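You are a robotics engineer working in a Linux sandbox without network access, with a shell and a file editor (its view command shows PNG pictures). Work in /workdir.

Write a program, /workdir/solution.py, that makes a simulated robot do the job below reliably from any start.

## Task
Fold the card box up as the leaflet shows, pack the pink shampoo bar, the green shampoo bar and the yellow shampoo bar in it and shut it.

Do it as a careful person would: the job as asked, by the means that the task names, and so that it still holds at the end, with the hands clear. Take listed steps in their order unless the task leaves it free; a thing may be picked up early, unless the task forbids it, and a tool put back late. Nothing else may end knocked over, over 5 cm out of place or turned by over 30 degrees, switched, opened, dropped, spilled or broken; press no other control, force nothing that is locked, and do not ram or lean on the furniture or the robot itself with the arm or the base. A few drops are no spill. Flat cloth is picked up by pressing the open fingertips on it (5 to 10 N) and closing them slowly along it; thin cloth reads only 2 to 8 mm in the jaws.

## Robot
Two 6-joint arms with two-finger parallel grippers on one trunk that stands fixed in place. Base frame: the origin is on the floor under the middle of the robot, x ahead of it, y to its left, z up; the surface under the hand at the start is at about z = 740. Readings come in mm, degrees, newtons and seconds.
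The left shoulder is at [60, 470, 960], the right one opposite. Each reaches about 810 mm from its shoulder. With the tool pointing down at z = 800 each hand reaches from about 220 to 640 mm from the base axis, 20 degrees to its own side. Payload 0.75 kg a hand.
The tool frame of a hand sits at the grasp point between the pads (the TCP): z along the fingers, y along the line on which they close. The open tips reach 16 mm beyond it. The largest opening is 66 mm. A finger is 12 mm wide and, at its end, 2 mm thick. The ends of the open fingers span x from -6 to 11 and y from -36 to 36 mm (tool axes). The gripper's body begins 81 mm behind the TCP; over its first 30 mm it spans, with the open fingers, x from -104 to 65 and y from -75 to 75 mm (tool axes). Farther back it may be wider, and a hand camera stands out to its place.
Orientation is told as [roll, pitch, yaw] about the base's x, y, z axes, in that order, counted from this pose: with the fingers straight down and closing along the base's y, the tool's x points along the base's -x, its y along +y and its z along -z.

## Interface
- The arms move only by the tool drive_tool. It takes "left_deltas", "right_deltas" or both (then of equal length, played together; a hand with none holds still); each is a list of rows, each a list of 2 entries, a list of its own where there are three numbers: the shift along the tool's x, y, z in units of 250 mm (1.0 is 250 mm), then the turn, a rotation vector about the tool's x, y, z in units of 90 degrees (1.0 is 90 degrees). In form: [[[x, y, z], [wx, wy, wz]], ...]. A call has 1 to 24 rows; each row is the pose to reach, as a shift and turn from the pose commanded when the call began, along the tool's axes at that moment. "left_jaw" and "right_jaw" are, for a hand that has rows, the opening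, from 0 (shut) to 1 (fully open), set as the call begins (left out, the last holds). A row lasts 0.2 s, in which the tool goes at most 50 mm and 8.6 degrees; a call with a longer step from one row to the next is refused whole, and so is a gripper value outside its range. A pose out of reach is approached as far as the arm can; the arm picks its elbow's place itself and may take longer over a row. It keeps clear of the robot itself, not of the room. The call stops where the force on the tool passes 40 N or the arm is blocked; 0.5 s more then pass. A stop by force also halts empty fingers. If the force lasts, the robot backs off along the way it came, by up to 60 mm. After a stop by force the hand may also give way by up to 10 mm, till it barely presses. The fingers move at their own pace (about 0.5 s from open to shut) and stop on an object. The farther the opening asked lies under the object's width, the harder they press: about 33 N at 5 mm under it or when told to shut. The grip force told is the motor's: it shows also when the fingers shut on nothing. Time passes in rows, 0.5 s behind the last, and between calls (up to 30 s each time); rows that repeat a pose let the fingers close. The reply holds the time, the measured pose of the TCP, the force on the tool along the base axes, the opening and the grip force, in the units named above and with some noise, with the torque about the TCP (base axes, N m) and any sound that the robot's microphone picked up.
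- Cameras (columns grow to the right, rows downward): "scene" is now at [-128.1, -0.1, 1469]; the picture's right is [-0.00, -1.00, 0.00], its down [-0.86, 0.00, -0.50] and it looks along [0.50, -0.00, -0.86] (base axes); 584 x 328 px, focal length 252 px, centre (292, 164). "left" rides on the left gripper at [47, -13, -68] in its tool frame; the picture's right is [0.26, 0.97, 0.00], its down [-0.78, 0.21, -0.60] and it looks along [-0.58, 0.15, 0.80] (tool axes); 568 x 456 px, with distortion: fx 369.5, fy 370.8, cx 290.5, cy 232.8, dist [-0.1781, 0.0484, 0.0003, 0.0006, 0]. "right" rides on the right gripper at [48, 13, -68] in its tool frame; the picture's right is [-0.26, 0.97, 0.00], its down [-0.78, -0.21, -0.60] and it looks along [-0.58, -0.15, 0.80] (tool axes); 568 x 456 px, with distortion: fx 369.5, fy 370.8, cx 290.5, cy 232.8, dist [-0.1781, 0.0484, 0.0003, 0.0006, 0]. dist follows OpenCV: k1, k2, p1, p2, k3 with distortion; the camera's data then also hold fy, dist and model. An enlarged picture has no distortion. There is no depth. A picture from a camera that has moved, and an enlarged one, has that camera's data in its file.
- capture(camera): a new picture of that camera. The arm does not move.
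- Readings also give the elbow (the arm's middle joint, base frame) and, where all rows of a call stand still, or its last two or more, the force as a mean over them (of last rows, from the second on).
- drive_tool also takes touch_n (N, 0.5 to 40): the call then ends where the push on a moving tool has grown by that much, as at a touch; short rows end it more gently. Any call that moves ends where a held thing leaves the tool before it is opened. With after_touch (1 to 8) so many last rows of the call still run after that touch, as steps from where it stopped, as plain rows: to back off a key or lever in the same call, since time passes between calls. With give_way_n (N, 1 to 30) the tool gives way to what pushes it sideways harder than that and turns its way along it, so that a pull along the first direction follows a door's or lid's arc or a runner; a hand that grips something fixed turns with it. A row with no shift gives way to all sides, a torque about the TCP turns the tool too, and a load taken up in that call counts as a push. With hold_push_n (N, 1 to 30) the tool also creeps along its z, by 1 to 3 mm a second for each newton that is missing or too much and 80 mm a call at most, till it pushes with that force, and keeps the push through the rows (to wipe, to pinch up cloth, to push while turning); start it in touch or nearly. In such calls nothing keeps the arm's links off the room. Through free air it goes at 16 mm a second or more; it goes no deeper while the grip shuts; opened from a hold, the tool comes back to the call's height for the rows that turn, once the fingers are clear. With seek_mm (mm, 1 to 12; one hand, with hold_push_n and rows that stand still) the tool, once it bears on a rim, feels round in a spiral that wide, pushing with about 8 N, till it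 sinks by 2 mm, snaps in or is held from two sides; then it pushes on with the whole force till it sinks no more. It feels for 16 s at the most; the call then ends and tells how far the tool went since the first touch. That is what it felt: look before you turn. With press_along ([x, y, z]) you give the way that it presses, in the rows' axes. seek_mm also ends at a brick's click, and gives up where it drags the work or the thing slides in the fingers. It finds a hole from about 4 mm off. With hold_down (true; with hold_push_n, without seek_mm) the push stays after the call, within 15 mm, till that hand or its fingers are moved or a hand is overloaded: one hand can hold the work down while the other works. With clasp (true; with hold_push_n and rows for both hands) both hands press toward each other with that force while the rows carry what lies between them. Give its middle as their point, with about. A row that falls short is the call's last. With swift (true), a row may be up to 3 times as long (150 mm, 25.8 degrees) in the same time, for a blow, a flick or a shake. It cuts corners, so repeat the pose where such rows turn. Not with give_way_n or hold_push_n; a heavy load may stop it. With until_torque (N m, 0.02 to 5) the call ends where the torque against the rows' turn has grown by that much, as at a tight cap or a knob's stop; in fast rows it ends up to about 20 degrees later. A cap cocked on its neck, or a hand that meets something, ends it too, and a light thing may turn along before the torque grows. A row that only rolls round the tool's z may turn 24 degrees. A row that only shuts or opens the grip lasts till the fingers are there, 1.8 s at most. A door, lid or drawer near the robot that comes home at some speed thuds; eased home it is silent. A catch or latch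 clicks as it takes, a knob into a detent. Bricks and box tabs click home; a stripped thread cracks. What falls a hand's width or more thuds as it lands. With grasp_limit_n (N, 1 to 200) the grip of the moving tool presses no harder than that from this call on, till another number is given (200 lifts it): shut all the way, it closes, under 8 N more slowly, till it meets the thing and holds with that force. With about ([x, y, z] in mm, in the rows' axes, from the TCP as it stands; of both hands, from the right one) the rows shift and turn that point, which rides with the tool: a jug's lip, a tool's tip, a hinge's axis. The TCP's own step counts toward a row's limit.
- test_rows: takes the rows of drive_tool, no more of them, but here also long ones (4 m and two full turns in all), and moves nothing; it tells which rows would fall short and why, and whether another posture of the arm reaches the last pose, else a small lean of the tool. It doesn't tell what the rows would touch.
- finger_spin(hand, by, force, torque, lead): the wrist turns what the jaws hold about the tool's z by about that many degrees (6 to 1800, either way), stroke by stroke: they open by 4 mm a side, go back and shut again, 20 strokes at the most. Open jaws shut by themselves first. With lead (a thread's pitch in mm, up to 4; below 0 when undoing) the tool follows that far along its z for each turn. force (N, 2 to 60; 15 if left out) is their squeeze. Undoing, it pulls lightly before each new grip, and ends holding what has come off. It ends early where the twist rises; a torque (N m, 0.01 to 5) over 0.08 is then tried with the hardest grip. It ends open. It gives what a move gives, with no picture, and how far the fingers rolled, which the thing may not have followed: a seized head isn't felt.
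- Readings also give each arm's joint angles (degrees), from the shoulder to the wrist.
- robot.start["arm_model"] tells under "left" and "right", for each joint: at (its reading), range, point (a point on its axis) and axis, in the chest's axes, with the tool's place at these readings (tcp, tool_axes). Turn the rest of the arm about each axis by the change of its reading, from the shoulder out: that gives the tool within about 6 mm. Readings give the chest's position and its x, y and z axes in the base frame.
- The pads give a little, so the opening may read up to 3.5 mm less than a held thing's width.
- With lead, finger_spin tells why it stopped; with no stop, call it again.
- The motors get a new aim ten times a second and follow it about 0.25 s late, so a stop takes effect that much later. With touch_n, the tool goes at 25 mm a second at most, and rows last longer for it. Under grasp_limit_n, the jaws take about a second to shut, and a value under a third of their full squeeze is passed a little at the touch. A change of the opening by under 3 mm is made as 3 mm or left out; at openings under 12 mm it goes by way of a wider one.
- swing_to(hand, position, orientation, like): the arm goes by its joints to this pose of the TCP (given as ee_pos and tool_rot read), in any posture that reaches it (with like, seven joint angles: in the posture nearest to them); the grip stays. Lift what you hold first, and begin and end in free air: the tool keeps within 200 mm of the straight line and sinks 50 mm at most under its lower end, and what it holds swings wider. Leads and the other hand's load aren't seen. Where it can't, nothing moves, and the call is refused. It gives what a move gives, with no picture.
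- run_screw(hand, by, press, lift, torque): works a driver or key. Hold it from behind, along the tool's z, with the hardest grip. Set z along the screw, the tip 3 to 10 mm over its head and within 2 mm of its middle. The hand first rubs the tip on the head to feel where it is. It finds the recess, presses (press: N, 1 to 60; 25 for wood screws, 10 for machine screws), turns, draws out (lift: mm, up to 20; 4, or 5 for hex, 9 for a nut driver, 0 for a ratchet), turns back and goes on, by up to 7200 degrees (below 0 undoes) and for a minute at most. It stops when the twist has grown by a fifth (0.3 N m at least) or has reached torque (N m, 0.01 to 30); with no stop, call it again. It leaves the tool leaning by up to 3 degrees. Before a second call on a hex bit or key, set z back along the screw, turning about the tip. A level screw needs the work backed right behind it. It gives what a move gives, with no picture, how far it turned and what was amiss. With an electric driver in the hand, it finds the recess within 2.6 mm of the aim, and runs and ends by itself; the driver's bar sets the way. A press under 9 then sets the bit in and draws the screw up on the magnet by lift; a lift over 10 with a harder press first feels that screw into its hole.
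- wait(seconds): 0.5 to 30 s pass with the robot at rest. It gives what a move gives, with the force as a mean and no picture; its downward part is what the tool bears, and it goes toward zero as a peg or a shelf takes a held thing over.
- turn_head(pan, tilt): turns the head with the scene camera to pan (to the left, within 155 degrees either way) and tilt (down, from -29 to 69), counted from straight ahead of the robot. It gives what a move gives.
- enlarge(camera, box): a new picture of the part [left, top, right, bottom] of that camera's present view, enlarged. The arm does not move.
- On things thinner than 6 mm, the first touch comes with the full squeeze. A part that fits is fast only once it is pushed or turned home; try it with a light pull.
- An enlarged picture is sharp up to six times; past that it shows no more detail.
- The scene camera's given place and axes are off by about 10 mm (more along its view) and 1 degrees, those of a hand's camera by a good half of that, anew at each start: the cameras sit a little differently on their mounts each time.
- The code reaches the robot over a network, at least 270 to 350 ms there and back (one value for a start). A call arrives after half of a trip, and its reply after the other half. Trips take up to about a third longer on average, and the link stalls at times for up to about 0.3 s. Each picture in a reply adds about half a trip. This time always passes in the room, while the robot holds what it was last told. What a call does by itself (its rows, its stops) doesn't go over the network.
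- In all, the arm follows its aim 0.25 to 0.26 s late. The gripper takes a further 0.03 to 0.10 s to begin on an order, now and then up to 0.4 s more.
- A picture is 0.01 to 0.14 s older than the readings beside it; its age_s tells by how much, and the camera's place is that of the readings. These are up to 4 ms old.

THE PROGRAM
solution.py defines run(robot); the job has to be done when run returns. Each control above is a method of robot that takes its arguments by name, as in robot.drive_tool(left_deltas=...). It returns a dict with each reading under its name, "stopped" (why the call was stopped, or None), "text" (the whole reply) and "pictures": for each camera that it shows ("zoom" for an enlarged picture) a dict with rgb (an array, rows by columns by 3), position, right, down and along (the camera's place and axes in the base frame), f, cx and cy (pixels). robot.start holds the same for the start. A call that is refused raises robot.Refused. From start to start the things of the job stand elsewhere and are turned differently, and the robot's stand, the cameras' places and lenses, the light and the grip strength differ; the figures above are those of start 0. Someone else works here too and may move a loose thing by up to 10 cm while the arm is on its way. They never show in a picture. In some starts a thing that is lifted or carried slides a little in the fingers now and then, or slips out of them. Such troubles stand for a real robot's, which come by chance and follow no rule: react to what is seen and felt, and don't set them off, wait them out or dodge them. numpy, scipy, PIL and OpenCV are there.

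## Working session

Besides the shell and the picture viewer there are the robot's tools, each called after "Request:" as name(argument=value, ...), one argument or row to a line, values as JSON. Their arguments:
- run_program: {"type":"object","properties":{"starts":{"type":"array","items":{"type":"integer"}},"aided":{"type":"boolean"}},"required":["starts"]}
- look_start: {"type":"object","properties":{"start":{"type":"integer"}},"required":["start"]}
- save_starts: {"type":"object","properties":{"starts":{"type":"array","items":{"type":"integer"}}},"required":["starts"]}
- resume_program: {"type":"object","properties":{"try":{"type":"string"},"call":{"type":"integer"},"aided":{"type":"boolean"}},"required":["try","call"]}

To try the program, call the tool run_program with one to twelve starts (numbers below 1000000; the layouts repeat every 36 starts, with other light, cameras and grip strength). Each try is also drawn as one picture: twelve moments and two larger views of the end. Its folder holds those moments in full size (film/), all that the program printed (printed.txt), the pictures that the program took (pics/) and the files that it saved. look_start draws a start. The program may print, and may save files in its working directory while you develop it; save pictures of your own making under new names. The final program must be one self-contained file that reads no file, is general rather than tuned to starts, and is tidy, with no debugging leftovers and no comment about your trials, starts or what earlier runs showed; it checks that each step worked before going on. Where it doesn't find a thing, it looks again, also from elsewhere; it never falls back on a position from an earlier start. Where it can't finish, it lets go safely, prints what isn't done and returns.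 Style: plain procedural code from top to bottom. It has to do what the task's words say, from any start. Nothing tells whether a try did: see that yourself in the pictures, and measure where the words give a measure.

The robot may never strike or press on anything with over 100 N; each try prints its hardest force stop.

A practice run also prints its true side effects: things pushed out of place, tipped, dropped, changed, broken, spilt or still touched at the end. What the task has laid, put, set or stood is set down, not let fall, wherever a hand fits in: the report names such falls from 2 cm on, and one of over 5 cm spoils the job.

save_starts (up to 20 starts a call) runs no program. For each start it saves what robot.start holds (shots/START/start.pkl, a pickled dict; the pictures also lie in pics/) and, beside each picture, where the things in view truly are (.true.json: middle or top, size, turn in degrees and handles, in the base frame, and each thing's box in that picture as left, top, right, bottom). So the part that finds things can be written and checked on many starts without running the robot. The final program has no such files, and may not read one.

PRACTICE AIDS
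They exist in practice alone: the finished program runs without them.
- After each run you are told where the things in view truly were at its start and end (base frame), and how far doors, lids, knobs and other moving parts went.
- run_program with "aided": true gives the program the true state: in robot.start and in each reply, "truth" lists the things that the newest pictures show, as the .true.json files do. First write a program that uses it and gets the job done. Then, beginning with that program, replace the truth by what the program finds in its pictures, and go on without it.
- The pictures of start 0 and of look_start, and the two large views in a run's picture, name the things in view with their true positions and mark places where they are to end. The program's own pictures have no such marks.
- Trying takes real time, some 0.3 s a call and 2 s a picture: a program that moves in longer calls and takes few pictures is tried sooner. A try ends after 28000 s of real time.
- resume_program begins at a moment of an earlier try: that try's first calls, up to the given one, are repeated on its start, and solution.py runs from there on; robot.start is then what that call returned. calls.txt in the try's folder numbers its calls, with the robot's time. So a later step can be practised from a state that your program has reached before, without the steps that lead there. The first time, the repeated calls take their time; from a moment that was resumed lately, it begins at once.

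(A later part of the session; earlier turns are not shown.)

Request:
run_program(
  starts=[0,1,7,12,14,15,19,22,23,27,29,30],
  aided=true,
)

```text
start 0: the program ran to its end; ended at 1870 s after 841 calls; force stops 0; side effects: none; picture: runs/087_start0/film.png
truly, at the start (base frame, mm): card box middle [381.0, -84.0, 741.0], turned -178.0 degrees; shampoo bar middle [580.0, 182.0, 759.0], turned 71.0 degrees; card box inside top [381.0, -85.0, 743.0], turned -178.0 degrees; shampoo bar middle [499.0, 220.0, 759.0], turned 57.0 degrees; shampoo bar middle [417.0, 258.0, 759.0], turned 68.0 degrees; drying board middle [499.0, 220.0, 744.0], turned 65.0 degrees; card box front wall middle [378.0, 11.0, 741.0], turned to -0.0 degrees (shut 90.0, open 0.0); card box right side middle [262.0, -88.0, 741.0], turned to 0.0 degrees (shut 90.0, open 0.0); card box wall top middle [377.0, 36.0, 741.0], turned to -0.0 degrees (shut 90.0, open 0.0); card box right front ear middle [259.0, 9.0, 741.0], turned to -0.0 degrees (shut 90.0, open 0.0); card box inner wall middle [376.0, 62.0, 741.0], turned to 0.0 degrees (shut 90.0, open 0.0); card box back wall middle [384.0, -178.0, 741.0], turned to -0.0 degrees (shut 90.0, open 0.0); card box left side middle [500.0, -80.0, 741.0], turned to 0.0 degrees (shut 90.0, open 0.0); card box right back ear middle [265.0, -181.0, 741.0], turned to 0.0 degrees (shut 90.0, open 0.0); card box left front ear middle [497.0, 17.0, 741.0], turned to -0.0 degrees (shut 90.0, open 0.0); card box left back ear middle [503.0, -173.0, 741.0], turned to 0.0 degrees (shut 90.0, open 0.0)
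truly, at the end (base frame, mm): card box middle [327.0, -28.0, 741.0], turned -176.0 degrees; shampoo bar middle [381.0, -21.0, 754.0], turned 94.0 degrees; card box inside top [327.0, -30.0, 743.0], turned -176.0 degrees; shampoo bar middle [326.0, -25.0, 754.0], turned 94.0 degrees; shampoo bar middle [274.0, -28.0, 754.0], turned 94.0 degrees; drying board middle [499.0, 220.0, 744.0], turned 65.0 degrees
truly, parts that move: card box front wall turns from 90 (shut) to 0 (open) degrees: -0 at the start, -1.3 to 90.7 on the way, 89.4 at the end; card box right side turns from 90 (shut) to 0 (open) degrees: 0 at the start, 0 to 149.7 on the way, 89.7 at the end; card box wall top turns from 90 (shut) to 0 (open) degrees: -0 at the start, -0.2 to 118.2 on the way, 90.9 at the end; card box right front ear turns from 90 (shut) to 0 (open) degrees: -0 at the start, -34.2 to 155.5 on the way, 89.6 at the end; card box inner wall turns from 90 (shut) to 0 (open) degrees: 0 at the start, -1.9 to 109.1 on the way, 88.3 at the end; card box back wall turns from 90 (shut) to 0 (open) degrees: -0 at the start, -0.8 to 90.6 on the way, 87.4 at the end; card box left side turns from 90 (shut) to 0 (open) degrees: 0 at the start, 0 to 148 on the way, 89.7 at the end; card box right back ear turns from 90 (shut) to 0 (open) degrees: 0 at the start, -34.8 to 161.4 on the way, 89.4 at the end
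Trying to fold the far wing: the side was missed.
Trying to raise the back wall: the back wall did not rise.
The box is folded, packed and shut.

start 1: the program ran to its end; ended at 1662 s after 739 calls; force stops 0; side effects: none; picture: runs/087_start1/film.png
truly, at the start (base frame, mm): card box middle [337.0, -182.0, 741.0], turned 177.0 degrees; shampoo bar middle [459.0, 251.0, 759.0], turned 154.0 degrees; card box inside top [337.0, -184.0, 743.0], turned 177.0 degrees; shampoo bar middle [411.0, 175.0, 759.0], turned 140.0 degrees; shampoo bar middle [363.0, 98.0, 759.0], turned 151.0 degrees; card box left side middle [456.0, -188.0, 741.0], turned to 0.0 degrees (shut 90.0, open 0.0); card box back wall middle [333.0, -276.0, 741.0], turned to -0.0 degrees (shut 90.0, open 0.0); card box left back ear middle [452.0, -281.0, 741.0], turned to 0.0 degrees (shut 90.0, open 0.0); drying board middle [411.0, 175.0, 744.0], turned 148.0 degrees; box leaflet middle [628.0, -239.0, 873.0], turned -97.0 degrees; card box front wall middle [341.0, -88.0, 741.0], turned to -0.0 degrees (shut 90.0, open 0.0); card box left front ear middle [460.0, -91.0, 741.0], turned to -0.0 degrees (shut 90.0, open 0.0); card box lid middle [329.0, -365.0, 741.0], turned to 0.0 degrees (shut 90.0, open 0.0); card box left lid wing middle [437.0, -373.0, 741.0], turned to 0.0 degrees (shut 90.0, open 0.0); card box wall top middle [343.0, -62.0, 741.0], turned to -0.0 degrees (shut 90.0, open 0.0); card box right side middle [218.0, -177.0, 741.0], turned to 0.0 degrees (shut 90.0, open 0.0)
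truly, at the end (base frame, mm): card box middle [332.0, -44.0, 741.0], turned -179.0 degrees; shampoo bar middle [284.0, -41.0, 754.0], turned -179.0 degrees; card box inside top [333.0, -45.0, 743.0], turned -179.0 degrees; shampoo bar middle [334.0, -38.0, 754.0], turned -179.0 degrees; shampoo bar middle [388.0, -38.0, 754.0], turned -177.0 degrees; drying board middle [411.0, 178.0, 744.0], turned 147.0 degrees; box leaflet middle [628.0, -239.0, 873.0], turned -97.0 degrees; card box back wall middle [334.0, -116.0, 764.0], turned to 87.4 degrees (shut 90.0, open 0.0); card box right back ear middle [263.0, -114.0, 764.0], turned to 89.4 degrees (shut 90.0, open 0.0)
truly, parts that move: card box left side turns from 90 (shut) to 0 (open) degrees: 0 at the start, 0 to 147.2 on the way, 89.7 at the end; card box back wall turns from 90 (shut) to 0 (open) degrees: -0 at the start, -0.6 to 90.6 on the way, 87.4 at the end; card box left back ear turns from 90 (shut) to 0 (open) degrees: 0 at the start, -26.2 to 161.3 on the way, 89.4 at the end; card box front wall turns from 90 (shut) to 0 (open) degrees: -0 at the start, -2.3 to 90.8 on the way, 89.4 at the end; card box left front ear turns from 90 (shut) to 0 (open) degrees: -0 at the start, -25.8 to 156.5 on the way, 89.6 at the end; card box lid turns from 90 (shut) to 0 (open) degrees: 0 at the start, -0.9 to 95.3 on the way, 95.3 at the end; card box left lid wing turns from 90 (shut) to 0 (open) degrees: 0 at the start, 0 to 158.6 on the way, 92.9 at the end; card box wall top turns from 90 (shut) to 0 (open) degrees: -0 at the start, -0.1 to 117.4 on the way, 92.1 at the end
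The box is folded, packed and shut.

start 7: the program ran to its end; ended at 1511 s after 677 calls; force stops 0; side effects: none; picture: runs/087_start7/film.png
truly, at the start (base frame, mm): card box middle [339.0, -206.0, 741.0], turned 160.0 degrees; shampoo bar middle [560.0, 63.0, 759.0], turned 5.0 degrees; card box inside top [338.0, -208.0, 743.0], turned 160.0 degrees; shampoo bar middle [561.0, 153.0, 759.0], turned -9.0 degrees; shampoo bar middle [562.0, 243.0, 759.0], turned 2.0 degrees; card box front wall middle [371.0, -118.0, 741.0], turned to -0.0 degrees (shut 90.0, open 0.0); card box wall top middle [380.0, -94.0, 741.0], turned to -0.0 degrees (shut 90.0, open 0.0); card box left side middle [451.0, -248.0, 741.0], turned to 0.0 degrees (shut 90.0, open 0.0); card box left front ear middle [484.0, -157.0, 741.0], turned to -0.0 degrees (shut 90.0, open 0.0); card box inner wall middle [389.0, -70.0, 741.0], turned to -0.0 degrees (shut 90.0, open 0.0); drying board middle [561.0, 153.0, 744.0], turned -1.0 degrees; card box back wall middle [306.0, -295.0, 741.0], turned to -0.0 degrees (shut 90.0, open 0.0); card box right side middle [227.0, -165.0, 741.0], turned to 0.0 degrees (shut 90.0, open 0.0); card box right front ear middle [261.0, -75.0, 741.0], turned to -0.0 degrees (shut 90.0, open 0.0); card box left back ear middle [418.0, -335.0, 741.0], turned to 0.0 degrees (shut 90.0, open 0.0); card box lid middle [276.0, -378.0, 741.0], turned to -0.0 degrees (shut 90.0, open 0.0)
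truly, at the end (base frame, mm): card box middle [326.0, -43.0, 741.0], turned -178.0 degrees; shampoo bar middle [379.0, -39.0, 754.0], turned 91.0 degrees; card box inside top [326.0, -45.0, 743.0], turned -178.0 degrees; shampoo bar middle [321.0, -41.0, 754.0], turned 1.0 degrees; shampoo bar middle [270.0, -43.0, 754.0], turned -89.0 degrees; card box back wall middle [328.0, -116.0, 764.0], turned to 87.4 degrees (shut 90.0, open 0.0); card box right back ear middle [257.0, -113.0, 764.0], turned to 89.4 degrees (shut 90.0, open 0.0)
truly, parts that move: card box front wall turns from 90 (shut) to 0 (open) degrees: -0 at the start, -3.6 to 90.7 on the way, 89.3 at the end; card box wall top turns from 90 (shut) to 0 (open) degrees: -0 at the start, -0.2 to 118.5 on the way, 90.7 at the end; card box left side turns from 90 (shut) to 0 (open) degrees: 0 at the start, 0 to 148.5 on the way, 89.7 at the end; card box left front ear turns from 90 (shut) to 0 (open) degrees: -0 at the start, -27.9 to 155.8 on the way, 89.6 at the end; card box inner wall turns from 90 (shut) to 0 (open) degrees: -0 at the start, -1.8 to 109.1 on the way, 88.4 at the end; card box back wall turns from 90 (shut) to 0 (open) degrees: -0 at the start, -0.6 to 90.9 on the way, 87.4 at the end; card box right side turns from 90 (shut) to 0 (open) degrees: 0 at the start, 0 to 149.3 on the way, 89.2 at the end; card box right front ear turns from 90 (shut) to 0 (open) degrees: -0 at the start, -32.5 to 156.1 on the way, 89.6 at the end
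The box is folded, packed and shut.

start 12: the program ran to its end; ended at 1856 s after 833 calls; force stops 0; side effects: none; picture: runs/087_start12/film.png
truly, at the start (base frame, mm): card box middle [361.0, -182.0, 741.0], turned -24.0 degrees; shampoo bar middle [525.0, 230.0, 759.0], turned 106.0 degrees; card box inside top [361.0, -180.0, 743.0], turned -24.0 degrees; shampoo bar middle [436.0, 215.0, 759.0], turned 92.0 degrees; shampoo bar middle [347.0, 200.0, 759.0], turned 103.0 degrees; drying board middle [436.0, 215.0, 744.0], turned 100.0 degrees; card box left lid wing middle [336.0, 32.0, 741.0], turned to 0.0 degrees (shut 90.0, open 0.0); card box lid flap middle [469.0, 63.0, 741.0], turned to 0.0 degrees (shut 90.0, open 0.0); card box left back ear middle [290.0, -48.0, 741.0], turned to 0.0 degrees (shut 90.0, open 0.0); card box left side middle [252.0, -134.0, 741.0], turned to 0.0 degrees (shut 90.0, open 0.0); card box back wall middle [399.0, -96.0, 741.0], turned to -0.0 degrees (shut 90.0, open 0.0); card box left front ear middle [213.0, -222.0, 741.0], turned to -0.0 degrees (shut 90.0, open 0.0); card box lid middle [435.0, -14.0, 741.0], turned to 0.0 degrees (shut 90.0, open 0.0); card box front wall middle [322.0, -268.0, 741.0], turned to -0.0 degrees (shut 90.0, open 0.0); card box wall top middle [312.0, -292.0, 741.0], turned to -0.0 degrees (shut 90.0, open 0.0); card box inner wall middle [302.0, -315.0, 741.0], turned to 0.0 degrees (shut 90.0, open 0.0)
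truly, at the end (base frame, mm): card box middle [326.0, -31.0, 741.0], turned -178.0 degrees; shampoo bar middle [374.0, -29.0, 754.0], turned 92.0 degrees; card box inside top [326.0, -33.0, 743.0], turned -178.0 degrees; shampoo bar middle [324.0, -30.0, 754.0], turned 92.0 degrees; shampoo bar middle [271.0, -32.0, 754.0], turned -177.0 degrees; drying board middle [436.0, 215.0, 744.0], turned 100.0 degrees
truly, parts that move: card box left lid wing turns from 90 (shut) to 0 (open) degrees: 0 at the start, 0 to 161 on the way, 94.8 at the end; card box lid flap turns from 90 (shut) to 0 (open) degrees: 0 at the start, 0 to 121.9 on the way, 85.4 at the end; card box left back ear turns from 90 (shut) to 0 (open) degrees: 0 at the start, -33.1 to 161.5 on the way, 90.3 at the end; card box left side turns from 90 (shut) to 0 (open) degrees: 0 at the start, 0 to 149.5 on the way, 89.7 at the end; card box back wall turns from 90 (shut) to 0 (open) degrees: -0 at the start, -0.7 to 91.1 on the way, 87.4 at the end; card box left front ear turns from 90 (shut) to 0 (open) degrees: -0 at the start, -32.5 to 156 on the way, 89.6 at the end; card box lid turns from 90 (shut) to 0 (open) degrees: 0 at the start, -1.7 to 94.2 on the way, 94.2 at the end; card box front wall turns from 90 (shut) to 0 (open) degrees: -0 at the start, -0.2 to 90.7 on the way, 89.4 at the end
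Trying to raise the back wall: the back wall did not rise.
Trying to raise the back wall: the back wall did not rise.
The box is folded, packed and shut.

start 14: the program ran to its end; ended at 1925 s after 858 calls; force stops 0; side effects: none; picture: runs/087_start14/film.png
truly, at the start (base frame, mm): card box middle [378.0, -183.0, 741.0], turned 167.0 degrees; shampoo bar middle [586.0, 194.0, 759.0], turned 118.0 degrees; card box inside top [378.0, -184.0, 743.0], turned 167.0 degrees; shampoo bar middle [502.0, 161.0, 759.0], turned 104.0 degrees; shampoo bar middle [418.0, 128.0, 759.0], turned 115.0 degrees; drying board middle [502.0, 161.0, 744.0], turned 112.0 degrees; card box inner wall middle [411.0, -41.0, 741.0], turned to -0.0 degrees (shut 90.0, open 0.0); card box right side middle [262.0, -156.0, 741.0], turned to -0.0 degrees (shut 90.0, open 0.0); card box right front ear middle [284.0, -61.0, 741.0], turned to -0.0 degrees (shut 90.0, open 0.0); card box wall top middle [405.0, -65.0, 741.0], turned to -0.0 degrees (shut 90.0, open 0.0); card box front wall middle [399.0, -91.0, 741.0], turned to -0.0 degrees (shut 90.0, open 0.0); card box right back ear middle [241.0, -247.0, 741.0], turned to 0.0 degrees (shut 90.0, open 0.0); card box back wall middle [357.0, -274.0, 741.0], turned to -0.0 degrees (shut 90.0, open 0.0); card box left side middle [494.0, -209.0, 741.0], turned to 0.0 degrees (shut 90.0, open 0.0); card box right lid wing middle [230.0, -339.0, 741.0], turned to 0.0 degrees (shut 90.0, open 0.0); card box lid middle [337.0, -361.0, 741.0], turned to -0.0 degrees (shut 90.0, open 0.0)
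truly, at the end (base frame, mm): card box middle [327.0, -50.0, 741.0], turned 179.0 degrees; shampoo bar middle [382.0, -46.0, 754.0], turned 90.0 degrees; card box inside top [327.0, -52.0, 743.0], turned 179.0 degrees; shampoo bar middle [329.0, -45.0, 754.0], turned -180.0 degrees; shampoo bar middle [272.0, -46.0, 754.0], turned 179.0 degrees; card box back wall middle [326.0, -123.0, 764.0], turned to 87.5 degrees (shut 90.0, open 0.0); card box right back ear middle [255.0, -117.0, 764.0], turned to 90.5 degrees (shut 90.0, open 0.0)
truly, parts that move: card box inner wall turns from 90 (shut) to 0 (open) degrees: -0 at the start, -1.3 to 109.8 on the way, 89.1 at the end; card box right side turns from 90 (shut) to 0 (open) degrees: -0 at the start, -0 to 149.6 on the way, 89.8 at the end; card box right front ear turns from 90 (shut) to 0 (open) degrees: -0 at the start, -34.2 to 156.1 on the way, 89.6 at the end; card box wall top turns from 90 (shut) to 0 (open) degrees: -0 at the start, -0.2 to 118.2 on the way, 90 at the end; card box front wall turns from 90 (shut) to 0 (open) degrees: -0 at the start, -2.7 to 90.7 on the way, 89.3 at the end; card box right back ear turns from 90 (shut) to 0 (open) degrees: 0 at the start, -34.8 to 160.8 on the way, 90.5 at the end; card box back wall turns from 90 (shut) to 0 (open) degrees: -0 at the start, -0.7 to 90.7 on the way, 87.5 at the end; card box left side turns from 90 (shut) to 0 (open) degrees: 0 at the start, 0 to 147.3 on the way, 89.8 at the end
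The box is folded, packed and shut.

start 15: the program ran to its end; ended at 1993 s after 891 calls; force stops 0; side effects: none; picture: runs/087_start15/film.png
truly, at the start (base frame, mm): card box middle [452.0, -86.0, 741.0], turned -150.0 degrees; shampoo bar middle [377.0, 173.0, 759.0], turned -80.0 degrees; card box inside top [453.0, -88.0, 743.0], turned -150.0 degrees; shampoo bar middle [467.0, 179.0, 759.0], turned -94.0 degrees; shampoo bar middle [556.0, 186.0, 759.0], turned -83.0 degrees; card box right front ear middle [301.0, -61.0, 741.0], turned to -0.0 degrees (shut 90.0, open 0.0); card box right side middle [348.0, -145.0, 741.0], turned to 0.0 degrees (shut 90.0, open 0.0); drying board middle [467.0, 179.0, 744.0], turned -86.0 degrees; card box front wall middle [405.0, -4.0, 741.0], turned to -0.0 degrees (shut 90.0, open 0.0); card box wall top middle [393.0, 18.0, 741.0], turned to -0.0 degrees (shut 90.0, open 0.0); card box inner wall middle [380.0, 41.0, 741.0], turned to 0.0 degrees (shut 90.0, open 0.0); card box right back ear middle [395.0, -226.0, 741.0], turned to 0.0 degrees (shut 90.0, open 0.0); card box left front ear middle [508.0, 57.0, 741.0], turned to -0.0 degrees (shut 90.0, open 0.0); card box back wall middle [498.0, -168.0, 741.0], turned to -0.0 degrees (shut 90.0, open 0.0); card box left side middle [556.0, -27.0, 741.0], turned to 0.0 degrees (shut 90.0, open 0.0); card box right lid wing middle [449.0, -302.0, 741.0], turned to 0.0 degrees (shut 90.0, open 0.0)
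truly, at the end (base frame, mm): card box middle [348.0, -54.0, 741.0], turned -180.0 degrees; shampoo bar middle [299.0, -51.0, 754.0], turned 0.0 degrees; card box inside top [348.0, -56.0, 743.0], turned -180.0 degrees; shampoo bar middle [352.0, -49.0, 754.0], turned -89.0 degrees; shampoo bar middle [404.0, -49.0, 754.0], turned -89.0 degrees; drying board middle [466.0, 179.0, 744.0], turned -86.0 degrees; card box back wall middle [349.0, -127.0, 764.0], turned to 87.4 degrees (shut 90.0, open 0.0); card box right back ear middle [277.0, -122.0, 764.0], turned to 90.4 degrees (shut 90.0, open 0.0)
truly, parts that move: card box right front ear turns from 90 (shut) to 0 (open) degrees: -0 at the start, -33.5 to 155.8 on the way, 89.6 at the end; card box right side turns from 90 (shut) to 0 (open) degrees: 0 at the start, 0 to 149.7 on the way, 89.4 at the end; card box front wall turns from 90 (shut) to 0 (open) degrees: -0 at the start, -1.7 to 90.7 on the way, 89.4 at the end; card box wall top turns from 90 (shut) to 0 (open) degrees: -0 at the start, -0.2 to 119 on the way, 92.3 at the end; card box inner wall turns from 90 (shut) to 0 (open) degrees: 0 at the start, -1.1 to 107.4 on the way, 86.8 at the end; card box right back ear turns from 90 (shut) to 0 (open) degrees: 0 at the start, -34.1 to 160.8 on the way, 90.4 at the end; card box left front ear turns from 90 (shut) to 0 (open) degrees: -0 at the start, -22.9 to 156.2 on the way, 89.6 at the end; card box back wall turns from 90 (shut) to 0 (open) degrees: -0 at the start, -0.7 to 90.9 on the way, 87.4 at the end
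Trying to raise the back wall: the back wall did not rise.
Trying to raise the back wall: the back wall did not rise.
Trying to raise the back wall: the back wall did not rise.
The box is folded, packed and shut.

start 19: the program ran to its end; ended at 1838 s after 826 calls; force stops 0; side effects: bars board was pushed out of place; picture: runs/087_start19/film.png
truly, at the start (base frame, mm): card box middle [419.0, -299.0, 741.0], turned 178.0 degrees; shampoo bar middle [418.0, -16.0, 759.0], turned 20.0 degrees; card box inside top [419.0, -301.0, 743.0], turned 178.0 degrees; shampoo bar middle [395.0, 71.0, 759.0], turned 6.0 degrees; shampoo bar middle [373.0, 159.0, 759.0], turned 17.0 degrees; drying board middle [395.0, 71.0, 744.0], turned 14.0 degrees; card box right side middle [300.0, -294.0, 741.0], turned to 0.0 degrees (shut 90.0, open 0.0); card box front wall middle [423.0, -205.0, 741.0], turned to -0.0 degrees (shut 90.0, open 0.0); card box back wall middle [416.0, -393.0, 741.0], turned to -0.0 degrees (shut 90.0, open 0.0); card box right front ear middle [304.0, -198.0, 741.0], turned to -0.0 degrees (shut 90.0, open 0.0); card box right back ear middle [297.0, -388.0, 741.0], turned to 0.0 degrees (shut 90.0, open 0.0); card box wall top middle [424.0, -179.0, 741.0], turned to -0.0 degrees (shut 90.0, open 0.0); card box inner wall middle [425.0, -153.0, 741.0], turned to 0.0 degrees (shut 90.0, open 0.0); card box left side middle [538.0, -303.0, 741.0], turned to 0.0 degrees (shut 90.0, open 0.0); card box left front ear middle [542.0, -206.0, 741.0], turned to -0.0 degrees (shut 90.0, open 0.0); card box left back ear middle [535.0, -397.0, 741.0], turned to 0.0 degrees (shut 90.0, open 0.0)
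truly, at the end (base frame, mm): card box middle [321.0, -50.0, 741.0], turned -177.0 degrees; shampoo bar middle [373.0, -44.0, 754.0], turned 93.0 degrees; card box inside top [321.0, -51.0, 743.0], turned -177.0 degrees; shampoo bar middle [321.0, -45.0, 754.0], turned 3.0 degrees; shampoo bar middle [266.0, -50.0, 754.0], turned 3.0 degrees; drying board middle [384.0, 201.0, 744.0], turned 6.0 degrees; card box back wall middle [325.0, -122.0, 764.0], turned to 87.4 degrees (shut 90.0, open 0.0); card box right back ear middle [254.0, -122.0, 764.0], turned to 89.4 degrees (shut 90.0, open 0.0)
truly, parts that move: card box right side turns from 90 (shut) to 0 (open) degrees: 0 at the start, 0 to 152.6 on the way, 89.9 at the end; card box front wall turns from 90 (shut) to 0 (open) degrees: -0 at the start, -2.7 to 90.7 on the way, 89.4 at the end; card box back wall turns from 90 (shut) to 0 (open) degrees: -0 at the start, -0.6 to 90.9 on the way, 87.4 at the end; card box right front ear turns from 90 (shut) to 0 (open) degrees: -0 at the start, -45.5 to 155.2 on the way, 89.6 at the end; card box right back ear turns from 90 (shut) to 0 (open) degrees: 0 at the start, -46 to 161.8 on the way, 89.4 at the end; card box wall top turns from 90 (shut) to 0 (open) degrees: -0 at the start, -0.2 to 118.1 on the way, 91.8 at the end; card box inner wall turns from 90 (shut) to 0 (open) degrees: 0 at the start, -1.4 to 106.2 on the way, 87.4 at the end; card box left side turns from 90 (shut) to 0 (open) degrees: 0 at the start, 0 to 146 on the way, 89.7 at the end
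Trying to roll the front wall over: the left hand was stopped: left hand out of reach, approached as far as the arm can.
The box is folded, packed and shut.

start 22: the program ran to its end; ended at 2022 s after 930 calls; force stops 0; side effects: none; picture: runs/087_start22/film.png
truly, at the start (base frame, mm): card box middle [275.0, -122.0, 741.0], turned 177.0 degrees; shampoo bar middle [440.0, 111.0, 759.0], turned 17.0 degrees; card box inside top [275.0, -124.0, 743.0], turned 177.0 degrees; shampoo bar middle [422.0, 199.0, 759.0], turned 3.0 degrees; shampoo bar middle [404.0, 287.0, 759.0], turned 14.0 degrees; drying board middle [422.0, 199.0, 744.0], turned 11.0 degrees; card box front wall middle [280.0, -28.0, 741.0], turned to -0.0 degrees (shut 90.0, open 0.0); card box wall top middle [282.0, -2.0, 741.0], turned to -0.0 degrees (shut 90.0, open 0.0); card box inner wall middle [283.0, 24.0, 741.0], turned to 0.0 degrees (shut 90.0, open 0.0); card box left front ear middle [399.0, -31.0, 741.0], turned to -0.0 degrees (shut 90.0, open 0.0); card box left side middle [394.0, -128.0, 741.0], turned to 0.0 degrees (shut 90.0, open 0.0); card box back wall middle [271.0, -216.0, 741.0], turned to -0.0 degrees (shut 90.0, open 0.0); card box left back ear middle [389.0, -222.0, 741.0], turned to 0.0 degrees (shut 90.0, open 0.0); card box lid middle [266.0, -305.0, 741.0], turned to 0.0 degrees (shut 90.0, open 0.0); card box left lid wing middle [375.0, -313.0, 741.0], turned to 0.0 degrees (shut 90.0, open 0.0); box leaflet middle [640.0, -146.0, 873.0], turned -87.0 degrees
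truly, at the end (base frame, mm): card box middle [323.0, -43.0, 742.0], turned -178.0 degrees; shampoo bar middle [377.0, -41.0, 754.0], turned 92.0 degrees; card box inside top [323.0, -45.0, 743.0], turned -178.0 degrees; shampoo bar middle [325.0, -44.0, 754.0], turned 1.0 degrees; shampoo bar middle [269.0, -43.0, 754.0], turned 1.0 degrees; drying board middle [422.0, 199.0, 744.0], turned 11.0 degrees; card box back wall middle [325.0, -116.0, 764.0], turned to 87.4 degrees (shut 90.0, open 0.0); card box right back ear middle [254.0, -114.0, 764.0], turned to 89.4 degrees (shut 90.0, open 0.0)
truly, parts that move: card box front wall turns from 90 (shut) to 0 (open) degrees: -0 at the start, -0.2 to 90.7 on the way, 89.4 at the end; card box wall top turns from 90 (shut) to 0 (open) degrees: -0 at the start, -0.2 to 121 on the way, 95.1 at the end; card box inner wall turns from 90 (shut) to 0 (open) degrees: 0 at the start, -1.6 to 108.9 on the way, 84 at the end; card box left front ear turns from 90 (shut) to 0 (open) degrees: -0 at the start, -26.6 to 155 on the way, 89.6 at the end; card box left side turns from 90 (shut) to 0 (open) degrees: 0 at the start, 0 to 147.4 on the way, 89.8 at the end; card box back wall turns from 90 (shut) to 0 (open) degrees: -0 at the start, -0.8 to 90.6 on the way, 87.4 at the end; card box left back ear turns from 90 (shut) to 0 (open) degrees: 0 at the start, -27 to 162.8 on the way, 89.4 at the end; card box lid turns from 90 (shut) to 0 (open) degrees: 0 at the start, -0.9 to 95.4 on the way, 95.4 at the end
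Trying to fold the far wing: the panel stays at 1 degrees.
The box is folded, packed and shut.

start 23: the program ran to its end; ended at 1579 s after 704 calls; force stops 0; side effects: none; picture: runs/087_start23/film.png
truly, at the start (base frame, mm): card box middle [339.0, -200.0, 741.0], turned 158.0 degrees; shampoo bar middle [324.0, 155.0, 759.0], turned -77.0 degrees; card box inside top [339.0, -201.0, 743.0], turned 158.0 degrees; shampoo bar middle [414.0, 165.0, 759.0], turned -91.0 degrees; shampoo bar middle [503.0, 175.0, 759.0], turned -80.0 degrees; card box front wall middle [375.0, -112.0, 741.0], turned to -0.0 degrees (shut 90.0, open 0.0); card box wall top middle [385.0, -89.0, 741.0], turned to -0.0 degrees (shut 90.0, open 0.0); card box left side middle [450.0, -245.0, 741.0], turned to 0.0 degrees (shut 90.0, open 0.0); card box inner wall middle [394.0, -65.0, 741.0], turned to 0.0 degrees (shut 90.0, open 0.0); card box left front ear middle [486.0, -155.0, 741.0], turned to -0.0 degrees (shut 90.0, open 0.0); drying board middle [414.0, 165.0, 744.0], turned -83.0 degrees; card box back wall middle [304.0, -287.0, 741.0], turned to -0.0 degrees (shut 90.0, open 0.0); card box right side middle [229.0, -155.0, 741.0], turned to 0.0 degrees (shut 90.0, open 0.0); card box right front ear middle [266.0, -65.0, 741.0], turned to -0.0 degrees (shut 90.0, open 0.0); card box left back ear middle [414.0, -331.0, 741.0], turned to 0.0 degrees (shut 90.0, open 0.0); box leaflet middle [661.0, -166.0, 873.0], turned -97.0 degrees
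truly, at the end (base frame, mm): card box middle [326.0, -43.0, 741.0], turned -178.0 degrees; shampoo bar middle [273.0, -41.0, 754.0], turned 1.0 degrees; card box inside top [326.0, -44.0, 743.0], turned -178.0 degrees; shampoo bar middle [328.0, -38.0, 754.0], turned -88.0 degrees; shampoo bar middle [380.0, -38.0, 754.0], turned -89.0 degrees; drying board middle [414.0, 165.0, 744.0], turned -83.0 degrees; card box back wall middle [327.0, -115.0, 764.0], turned to 87.4 degrees (shut 90.0, open 0.0)
truly, parts that move: card box front wall turns from 90 (shut) to 0 (open) degrees: -0 at the start, -1.7 to 90.7 on the way, 89.3 at the end; card box wall top turns from 90 (shut) to 0 (open) degrees: -0 at the start, -0.2 to 120.7 on the way, 91 at the end; card box left side turns from 90 (shut) to 0 (open) degrees: 0 at the start, 0 to 146.9 on the way, 89.7 at the end; card box inner wall turns from 90 (shut) to 0 (open) degrees: 0 at the start, -1.2 to 109.5 on the way, 88.1 at the end; card box left front ear turns from 90 (shut) to 0 (open) degrees: -0 at the start, -24.6 to 156 on the way, 89.5 at the end; card box back wall turns from 90 (shut) to 0 (open) degrees: -0 at the start, -0.6 to 90.7 on the way, 87.4 at the end; card box right side turns from 90 (shut) to 0 (open) degrees: 0 at the start, 0 to 147.3 on the way, 89 at the end; card box right front ear turns from 90 (shut) to 0 (open) degrees: -0 at the start, -26.7 to 155.8 on the way, 89.5 at the end
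The box is folded, packed and shut.

start 27: the program ran to its end; ended at 1656 s after 745 calls; force stops 0; side effects: none; picture: runs/087_start27/film.png
truly, at the start (base frame, mm): card box middle [398.0, -26.0, 741.0], turned -172.0 degrees; shampoo bar middle [343.0, 438.0, 759.0], turned -176.0 degrees; card box inside top [399.0, -28.0, 743.0], turned -172.0 degrees; shampoo bar middle [340.0, 348.0, 759.0], turned 170.0 degrees; shampoo bar middle [336.0, 258.0, 759.0], turned -179.0 degrees; card box right front ear middle [267.0, 53.0, 741.0], turned to -0.0 degrees (shut 90.0, open 0.0); card box right side middle [280.0, -43.0, 741.0], turned to 0.0 degrees (shut 90.0, open 0.0); card box front wall middle [385.0, 67.0, 741.0], turned to -0.0 degrees (shut 90.0, open 0.0); drying board middle [340.0, 348.0, 744.0], turned 178.0 degrees; card box wall top middle [381.0, 93.0, 741.0], turned to -0.0 degrees (shut 90.0, open 0.0); card box inner wall middle [378.0, 118.0, 741.0], turned to 0.0 degrees (shut 90.0, open 0.0); card box right back ear middle [294.0, -136.0, 741.0], turned to 0.0 degrees (shut 90.0, open 0.0); card box back wall middle [412.0, -120.0, 741.0], turned to -0.0 degrees (shut 90.0, open 0.0); card box left front ear middle [502.0, 86.0, 741.0], turned to -0.0 degrees (shut 90.0, open 0.0); card box left side middle [516.0, -9.0, 741.0], turned to 0.0 degrees (shut 90.0, open 0.0); card box right lid wing middle [317.0, -226.0, 741.0], turned to 0.0 degrees (shut 90.0, open 0.0)
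truly, at the end (base frame, mm): card box middle [330.0, -47.0, 741.0], turned -178.0 degrees; shampoo bar middle [279.0, -49.0, 754.0], turned -177.0 degrees; card box inside top [330.0, -48.0, 743.0], turned -178.0 degrees; shampoo bar middle [330.0, -44.0, 754.0], turned -176.0 degrees; shampoo bar middle [381.0, -42.0, 754.0], turned -177.0 degrees; drying board middle [340.0, 348.0, 744.0], turned 178.0 degrees; card box back wall middle [333.0, -119.0, 764.0], turned to 87.4 degrees (shut 90.0, open 0.0); card box right back ear middle [261.0, -118.0, 764.0], turned to 89.5 degrees (shut 90.0, open 0.0)
truly, parts that move: card box right front ear turns from 90 (shut) to 0 (open) degrees: -0 at the start, -30.2 to 155.3 on the way, 89.6 at the end; card box right side turns from 90 (shut) to 0 (open) degrees: 0 at the start, 0 to 149 on the way, 89.6 at the end; card box front wall turns from 90 (shut) to 0 (open) degrees: -0 at the start, -1.5 to 90.8 on the way, 89.4 at the end; card box wall top turns from 90 (shut) to 0 (open) degrees: -0 at the start, -0.1 to 118.4 on the way, 91.7 at the end; card box inner wall turns from 90 (shut) to 0 (open) degrees: 0 at the start, -2.2 to 108 on the way, 87.5 at the end; card box right back ear turns from 90 (shut) to 0 (open) degrees: 0 at the start, -30.8 to 160.7 on the way, 89.5 at the end; card box back wall turns from 90 (shut) to 0 (open) degrees: -0 at the start, -0.8 to 90.8 on the way, 87.4 at the end; card box left front ear turns from 90 (shut) to 0 (open) degrees: -0 at the start, -19 to 156.7 on the way, 89.6 at the end
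The box is folded, packed and shut.

start 29: the program ran to its end; ended at 1053 s after 443 calls; force stops 0; side effects: none; picture: runs/087_start29/film.png
truly, at the start (base frame, mm): card box middle [387.0, -220.0, 741.0], turned -166.0 degrees; shampoo bar middle [473.0, 224.0, 759.0], turned 145.0 degrees; card box inside top [388.0, -221.0, 743.0], turned -166.0 degrees; shampoo bar middle [414.0, 156.0, 759.0], turned 131.0 degrees; shampoo bar middle [355.0, 88.0, 759.0], turned 142.0 degrees; card box front wall middle [365.0, -128.0, 741.0], turned to -0.0 degrees (shut 90.0, open 0.0); card box right side middle [271.0, -248.0, 741.0], turned to 0.0 degrees (shut 90.0, open 0.0); card box wall top middle [358.0, -103.0, 741.0], turned to -0.0 degrees (shut 90.0, open 0.0); card box back wall middle [410.0, -311.0, 741.0], turned to -0.0 degrees (shut 90.0, open 0.0); card box right front ear middle [248.0, -154.0, 741.0], turned to -0.0 degrees (shut 90.0, open 0.0); card box inner wall middle [352.0, -78.0, 741.0], turned to 0.0 degrees (shut 90.0, open 0.0); card box left side middle [503.0, -191.0, 741.0], turned to 0.0 degrees (shut 90.0, open 0.0); card box right back ear middle [294.0, -339.0, 741.0], turned to 0.0 degrees (shut 90.0, open 0.0); drying board middle [414.0, 156.0, 744.0], turned 139.0 degrees; card box left front ear middle [480.0, -97.0, 741.0], turned to -0.0 degrees (shut 90.0, open 0.0); card box left back ear middle [525.0, -282.0, 741.0], turned to 0.0 degrees (shut 90.0, open 0.0)
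truly, at the end (base frame, mm): card box middle [312.0, -111.0, 741.0], turned -180.0 degrees; shampoo bar middle [473.0, 224.0, 759.0], turned 145.0 degrees; card box inside top [312.0, -112.0, 743.0], turned -180.0 degrees; shampoo bar middle [414.0, 156.0, 759.0], turned 131.0 degrees; shampoo bar middle [355.0, 88.0, 759.0], turned 142.0 degrees; card box lid flap middle [314.0, -378.0, 741.0], turned to 0.0 degrees (shut 90.0, open 0.0); card box lid middle [313.0, -294.0, 742.0], turned to -0.0 degrees (shut 90.0, open 0.0); card box left lid wing middle [422.0, -296.0, 742.0], turned to 0.1 degrees (shut 90.0, open 0.0); card box right lid wing middle [204.0, -298.0, 742.0], turned to 0.1 degrees (shut 90.0, open 0.0); card box back wall middle [312.0, -205.0, 742.0], turned to 0.0 degrees (shut 90.0, open 0.0); card box left back ear middle [384.0, -178.0, 764.0], turned to 90.2 degrees (shut 90.0, open 0.0); card box right back ear middle [241.0, -179.0, 764.0], turned to 90.6 degrees (shut 90.0, open 0.0); drying board middle [414.0, 156.0, 744.0], turned 139.0 degrees
truly, parts that move: card box front wall turns from 90 (shut) to 0 (open) degrees: -0 at the start, -1.9 to 91.1 on the way, 89.4 at the end; card box right side turns from 90 (shut) to 0 (open) degrees: 0 at the start, 0 to 152.3 on the way, 90.5 at the end; card box wall top turns from 90 (shut) to 0 (open) degrees: -0 at the start, -0.2 to 118.2 on the way, 82.7 at the end; card box back wall turns from 90 (shut) to 0 (open) degrees: -0 at the start, -0.6 to 1.9 on the way, 0 at the end; card box right front ear turns from 90 (shut) to 0 (open) degrees: -0 at the start, -44.4 to 155.8 on the way, 89.6 at the end; card box inner wall turns from 90 (shut) to 0 (open) degrees: 0 at the start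, -1.4 to 109.2 on the way, 96.3 at the end; card box left side turns from 90 (shut) to 0 (open) degrees: 0 at the start, 0 to 147.6 on the way, 88.9 at the end; card box right back ear turns from 90 (shut) to 0 (open) degrees: 0 at the start, -45 to 161.8 on the way, 90.6 at the end
Trying to fold the far wing: the right hand was stopped: right hand out of reach, approached as far as the arm can.
Trying to fold the far wing: the right hand was stopped: right hand out of reach, approached as far as the arm can.
Trying to fold the far wing: the right hand was stopped: right hand out of reach, approached as far as the arm can.
Trying to fold the far wing: the right hand was stopped: right hand out of reach, approached as far as the arm can.
Not done: fold the far wing, fold the near wing, lift the flap, raise the back wall, pack the bars, shut the lid.

start 30: the program ran to its end; ended at 1849 s after 850 calls; force stops 0; side effects: none; picture: runs/087_start30/film.png
truly, at the start (base frame, mm): card box middle [292.0, -107.0, 741.0], turned 145.0 degrees; shampoo bar middle [596.0, 208.0, 759.0], turned 124.0 degrees; card box inside top [291.0, -109.0, 743.0], turned 145.0 degrees; shampoo bar middle [516.0, 165.0, 759.0], turned 110.0 degrees; shampoo bar middle [437.0, 122.0, 759.0], turned 121.0 degrees; drying board middle [516.0, 165.0, 744.0], turned 118.0 degrees; card box inner wall middle [376.0, 12.0, 741.0], turned to -0.0 degrees (shut 90.0, open 0.0); card box right front ear middle [251.0, 40.0, 741.0], turned to -0.0 degrees (shut 90.0, open 0.0); card box wall top middle [361.0, -9.0, 741.0], turned to -0.0 degrees (shut 90.0, open 0.0); card box left side middle [389.0, -176.0, 741.0], turned to 0.0 degrees (shut 90.0, open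 0.0); card box front wall middle [346.0, -30.0, 741.0], turned to -0.0 degrees (shut 90.0, open 0.0); card box back wall middle [238.0, -184.0, 741.0], turned to -0.0 degrees (shut 90.0, open 0.0); card box left back ear middle [335.0, -252.0, 741.0], turned to 0.0 degrees (shut 90.0, open 0.0); card box left front ear middle [445.0, -97.0, 741.0], turned to -0.0 degrees (shut 90.0, open 0.0); card box right side middle [195.0, -39.0, 741.0], turned to 0.0 degrees (shut 90.0, open 0.0); card box lid middle [186.0, -257.0, 741.0], turned to -0.0 degrees (shut 90.0, open 0.0)
truly, at the end (base frame, mm): card box middle [326.0, -27.0, 741.0], turned -174.0 degrees; card box inside top [326.0, -29.0, 743.0], turned -174.0 degrees; box leaflet middle [626.0, -273.0, 873.0], turned -89.0 degrees
truly, parts that move: card box inner wall turns from 90 (shut) to 0 (open) degrees: -0 at the start, -1.6 to 108.8 on the way, 84.2 at the end; card box right front ear turns from 90 (shut) to 0 (open) degrees: -0 at the start, -27.8 to 155.3 on the way, 89.6 at the end; card box wall top turns from 90 (shut) to 0 (open) degrees: -0 at the start, -0.2 to 120.1 on the way, 94.9 at the end; card box left side turns from 90 (shut) to 0 (open) degrees: 0 at the start, 0 to 148 on the way, 89.8 at the end; card box front wall turns from 90 (shut) to 0 (open) degrees: -0 at the start, -2.9 to 90.7 on the way, 89.4 at the end; card box back wall turns from 90 (shut) to 0 (open) degrees: -0 at the start, -0.8 to 91 on the way, 87.4 at the end; card box left back ear turns from 90 (shut) to 0 (open) degrees: 0 at the start, -27.8 to 160.7 on the way, 89.4 at the end; card box left front ear turns from 90 (shut) to 0 (open) degrees: -0 at the start, -27.8 to 157.2 on the way, 89.6 at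 the end
Trying to shut the lid: the lid does not stay shut.
Trying to shut the lid: the lid does not stay shut.
The box is folded, packed and shut.
```

```bash
cd /workdir && mkdir -p bak/src_087 && cp src/*.py bak/src_087/ && export OMP_NUM_THREADS=1 OPENBLAS_NUM_THREADS=1; grep -E "TROUBLE|STOP|HOLD" runs/087_*/dbg.txt | cut -c1-220
```

```text
runs/087_start0/dbg.txt:141  322s    STOP stopped in row 2 (right hand): the held thing left the tool; the commanded pose is now the measured one
runs/087_start0/dbg.txt:409  960s    STOP stopped in row 4 (left hand): the held thing left the tool; the commanded pose is now the measured one
runs/087_start0/dbg.txt:427  998s TROUBLE the side was missed ['<lambda>:1890', 'fold_wing:1423', 'bring:1074', 'g:1984', 'carry:1060']
runs/087_start0/dbg.txt:712 1642s TROUBLE the back wall did not rise ['raise_back_wall:1524']
runs/087_start0/dbg.txt:753 1721s HOLD 0.93 of 31894, now 29826
runs/087_start0/dbg.txt:756 1725s HOLD 0.99 of 31894, now 31801
runs/087_start0/dbg.txt:777 1757s HOLD 0.97 of 33085, now 32179
runs/087_start0/dbg.txt:780 1760s HOLD 0.99 of 33085, now 33119
runs/087_start0/dbg.txt:801 1794s HOLD 0.99 of 32797, now 32482
runs/087_start0/dbg.txt:804 1797s HOLD 0.99 of 32797, now 32816
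runs/087_start1/dbg.txt:630 1471s HOLD 0.95 of 34259, now 32730
runs/087_start1/dbg.txt:633 1475s HOLD 0.97 of 34259, now 34602
runs/087_start1/dbg.txt:654 1508s HOLD 0.95 of 34760, now 33538
runs/087_start1/dbg.txt:657 1512s HOLD 0.97 of 34760, now 35056
runs/087_start1/dbg.txt:679 1548s HOLD 0.98 of 31789, now 31315
runs/087_start1/dbg.txt:682 1552s HOLD 0.97 of 31789, now 31082
runs/087_start1/dbg.txt:700 1584s HOLD 0.94 of 27271, now 29498
runs/087_start12/dbg.txt:141  316s    STOP stopped in row 2 (right hand): the held thing left the tool; the commanded pose is now the measured one
runs/087_start12/dbg.txt:216  497s    STOP stopped in row 2 (right hand): the held thing left the tool; the commanded pose is now the measured one
runs/087_start12/dbg.txt:675 1558s TROUBLE the back wall did not rise ['raise_back_wall:1524']
runs/087_start12/dbg.txt:705 1633s TROUBLE the back wall did not rise ['raise_back_wall:1524']
runs/087_start12/dbg.txt:746 1711s HOLD 0.88 of 28521, now 24965
runs/087_start12/dbg.txt:749 1715s HOLD 0.98 of 28521, now 28190
runs/087_start12/dbg.txt:770 1747s HOLD 0.97 of 32725, now 31766
runs/087_start12/dbg.txt:773 1750s HOLD 0.98 of 32725, now 32201
runs/087_start12/dbg.txt:794 1782s HOLD 0.99 of 31458, now 31183
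runs/087_start12/dbg.txt:797 1785s HOLD 0.99 of 31458, now 31375
runs/087_start14/dbg.txt:749 1731s HOLD 0.94 of 29438, now 27725
runs/087_start14/dbg.txt:752 1735s HOLD 0.97 of 29438, now 29018
runs/087_start14/dbg.txt:773 1772s HOLD 0.92 of 30841, now 28708
runs/087_start14/dbg.txt:776 1776s HOLD 0.97 of 30841, now 30660
runs/087_start14/dbg.txt:798 1812s HOLD 0.99 of 33932, now 33840
runs/087_start14/dbg.txt:801 1816s HOLD 0.78 of 33932, now 31355
runs/087_start14/dbg.txt:819 1848s HOLD 0.99 of 32411, now 33318
runs/087_start15/dbg.txt:143  338s    STOP stopped in row 2 (right hand): the held thing left the tool; the commanded pose is now the measured one
runs/087_start15/dbg.txt:241  554s    STOP stopped in row 2 (right hand): the held thing left the tool; the commanded pose is now the measured one
runs/087_start15/dbg.txt:700 1620s TROUBLE the back wall did not rise ['raise_back_wall:1524']
runs/087_start15/dbg.txt:725 1678s TROUBLE the back wall did not rise ['raise_back_wall:1524']
runs/087_start15/dbg.txt:750 1737s TROUBLE the back wall did not rise ['raise_back_wall:1524']
runs/087_start15/dbg.txt:802 1844s HOLD 0.92 of 34914, now 32169
runs/087_start15/dbg.txt:805 1847s HOLD 0.93 of 34914, now 33134
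runs/087_start15/dbg.txt:826 1880s HOLD 0.98 of 38283, now 37638
runs/087_start15/dbg.txt:829 1883s HOLD 0.98 of 38283, now 37882
runs/087_start15/dbg.txt:851 1917s HOLD 1.00 of 36079, now 36614
runs/087_start15/dbg.txt:854 1921s HOLD 1.00 of 36079, now 36968
runs/087_start19/dbg.txt:395  933s TROUBLE the left hand was stopped: left hand out of reach, approached as far as the arm can ['roll_front:1411', 'g:1984', 'stand_front_wall:1348', 'drive:1947', 'drive:267']
runs/087_start19/dbg.txt:719 1654s HOLD 0.97 of 32709, now 31870
runs/087_start19/dbg.txt:722 1657s HOLD 0.99 of 32709, now 33525
runs/087_start19/dbg.txt:743 1690s HOLD 0.69 of 29580, now 24607
runs/087_start19/dbg.txt:746 1694s HOLD 0.72 of 29580, now 25838
runs/087_start19/dbg.txt:764 1726s HOLD 0.99 of 31439, now 31515
runs/087_start19/dbg.txt:786 1762s HOLD 0.98 of 33827, now 33081
runs/087_start19/dbg.txt:789 1765s HOLD 0.99 of 33827, now 33803
runs/087_start22/dbg.txt:382  884s    STOP stopped in row 4 (left hand): the held thing left the tool; the commanded pose is now the measured one
runs/087_start22/dbg.txt:584 1311s TROUBLE the panel stays at 1 degrees ['<lambda>:1890', 'fold_wing:1424', 'fold_up:1185']
runs/087_start22/dbg.txt:837 1868s HOLD 0.96 of 29354, now 28577
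runs/087_start22/dbg.txt:840 1871s HOLD 1.00 of 29354, now 31102
runs/087_start22/dbg.txt:861 1903s HOLD 0.97 of 31200, now 30448
runs/087_start22/dbg.txt:864 1906s HOLD 0.99 of 31200, now 32990
runs/087_start22/dbg.txt:886 1941s HOLD 0.99 of 37037, now 36950
runs/087_start22/dbg.txt:889 1945s HOLD 0.98 of 37037, now 36831
runs/087_start23/dbg.txt:195  439s    STOP stopped in row 2 (right hand): the held thing left the tool; the commanded pose is now the measured one
runs/087_start23/dbg.txt:613 1420s HOLD 0.94 of 26151, now 24695
runs/087_start23/dbg.txt:616 1423s HOLD 0.94 of 26151, now 24770
runs/087_start23/dbg.txt:637 1457s HOLD 0.98 of 28119, now 27709
runs/087_start23/dbg.txt:640 1461s HOLD 0.98 of 28119, now 27811
runs/087_start23/dbg.txt:662 1497s HOLD 1.00 of 27109, now 27347
runs/087_start23/dbg.txt:665 1501s HOLD 1.00 of 27109, now 27787
runs/087_start27/dbg.txt:109  254s    STOP stopped in row 2 (right hand): the held thing left the tool; the commanded pose is now the measured one
runs/087_start27/dbg.txt:132  302s    STOP stopped in row 2 (right hand): the held thing left the tool; the commanded pose is now the measured one
runs/087_start27/dbg.txt:654 1505s HOLD 0.93 of 35146, now 33241
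runs/087_start27/dbg.txt:657 1509s HOLD 0.93 of 35146, now 33611
runs/087_start27/dbg.txt:678 1540s HOLD 0.96 of 33903, now 32749
runs/087_start27/dbg.txt:681 1543s HOLD 0.99 of 33903, now 35263
runs/087_start27/dbg.txt:703 1576s HOLD 0.98 of 33272, now 33036
runs/087_start27/dbg.txt:706 1580s HOLD 0.99 of 33272, now 33933
runs/087_start29/dbg.txt:411  981s TROUBLE the right hand was stopped: right hand out of reach, approached as far as the arm can ['<lambda>:1890', 'fold_wing:1423', 'bring:1074', 'g:1984', 'carry:1057', 'go:271', 'drive:
runs/087_start29/dbg.txt:419 1000s TROUBLE the right hand was stopped: right hand out of reach, approached as far as the arm can ['<lambda>:1890', 'fold_wing:1423', 'bring:1074', 'g:1984', 'carry:1056', 'travel:307', 'dr
runs/087_start29/dbg.txt:427 1020s TROUBLE the right hand was stopped: right hand out of reach, approached as far as the arm can ['<lambda>:1890', 'fold_wing:1423', 'bring:1074', 'g:1984', 'carry:1056', 'travel:307', 'dr
runs/087_start29/dbg.txt:437 1041s TROUBLE the right hand was stopped: right hand out of reach, approached as far as the arm can ['<lambda>:1890', 'fold_wing:1423', 'bring:1074', 'g:1984', 'carry:1057', 'go:271', 'drive:
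runs/087_start30/dbg.txt:252  553s    STOP stopped in row 2 (right hand): the held thing left the tool; the commanded pose is now the measured one
runs/087_start30/dbg.txt:687 1556s HOLD 0.96 of 36790, now 35467
runs/087_start30/dbg.txt:690 1559s HOLD 0.96 of 36790, now 36047
runs/087_start30/dbg.txt:722 1615s HOLD 0.93 of 38404, now 35621
runs/087_start30/dbg.txt:725 1618s HOLD 0.94 of 38404, now 36905
runs/087_start30/dbg.txt:747 1654s HOLD 0.99 of 42316, now 42386
runs/087_start30/dbg.txt:750 1657s HOLD 1.00 of 42316, now 42777
runs/087_start30/dbg.txt:794 1735s TROUBLE the lid does not stay shut ['shut_lid:1852']
runs/087_start30/dbg.txt:823 1793s TROUBLE the lid does not stay shut ['shut_lid:1852']
runs/087_start7/dbg.txt:176  394s    STOP stopped in row 2 (right hand): the held thing left the tool; the commanded pose is now the measured one
runs/087_start7/dbg.txt:588 1353s HOLD 0.85 of 30627, now 30352
runs/087_start7/dbg.txt:591 1356s HOLD 0.86 of 30627, now 30523
runs/087_start7/dbg.txt:612 1391s HOLD 0.94 of 24356, now 27208
runs/087_start7/dbg.txt:615 1394s HOLD 0.99 of 24356, now 29575
runs/087_start7/dbg.txt:636 1430s HOLD 1.00 of 28725, now 30257
runs/087_start7/dbg.txt:639 1436s HOLD 0.99 of 28725, now 28666
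```

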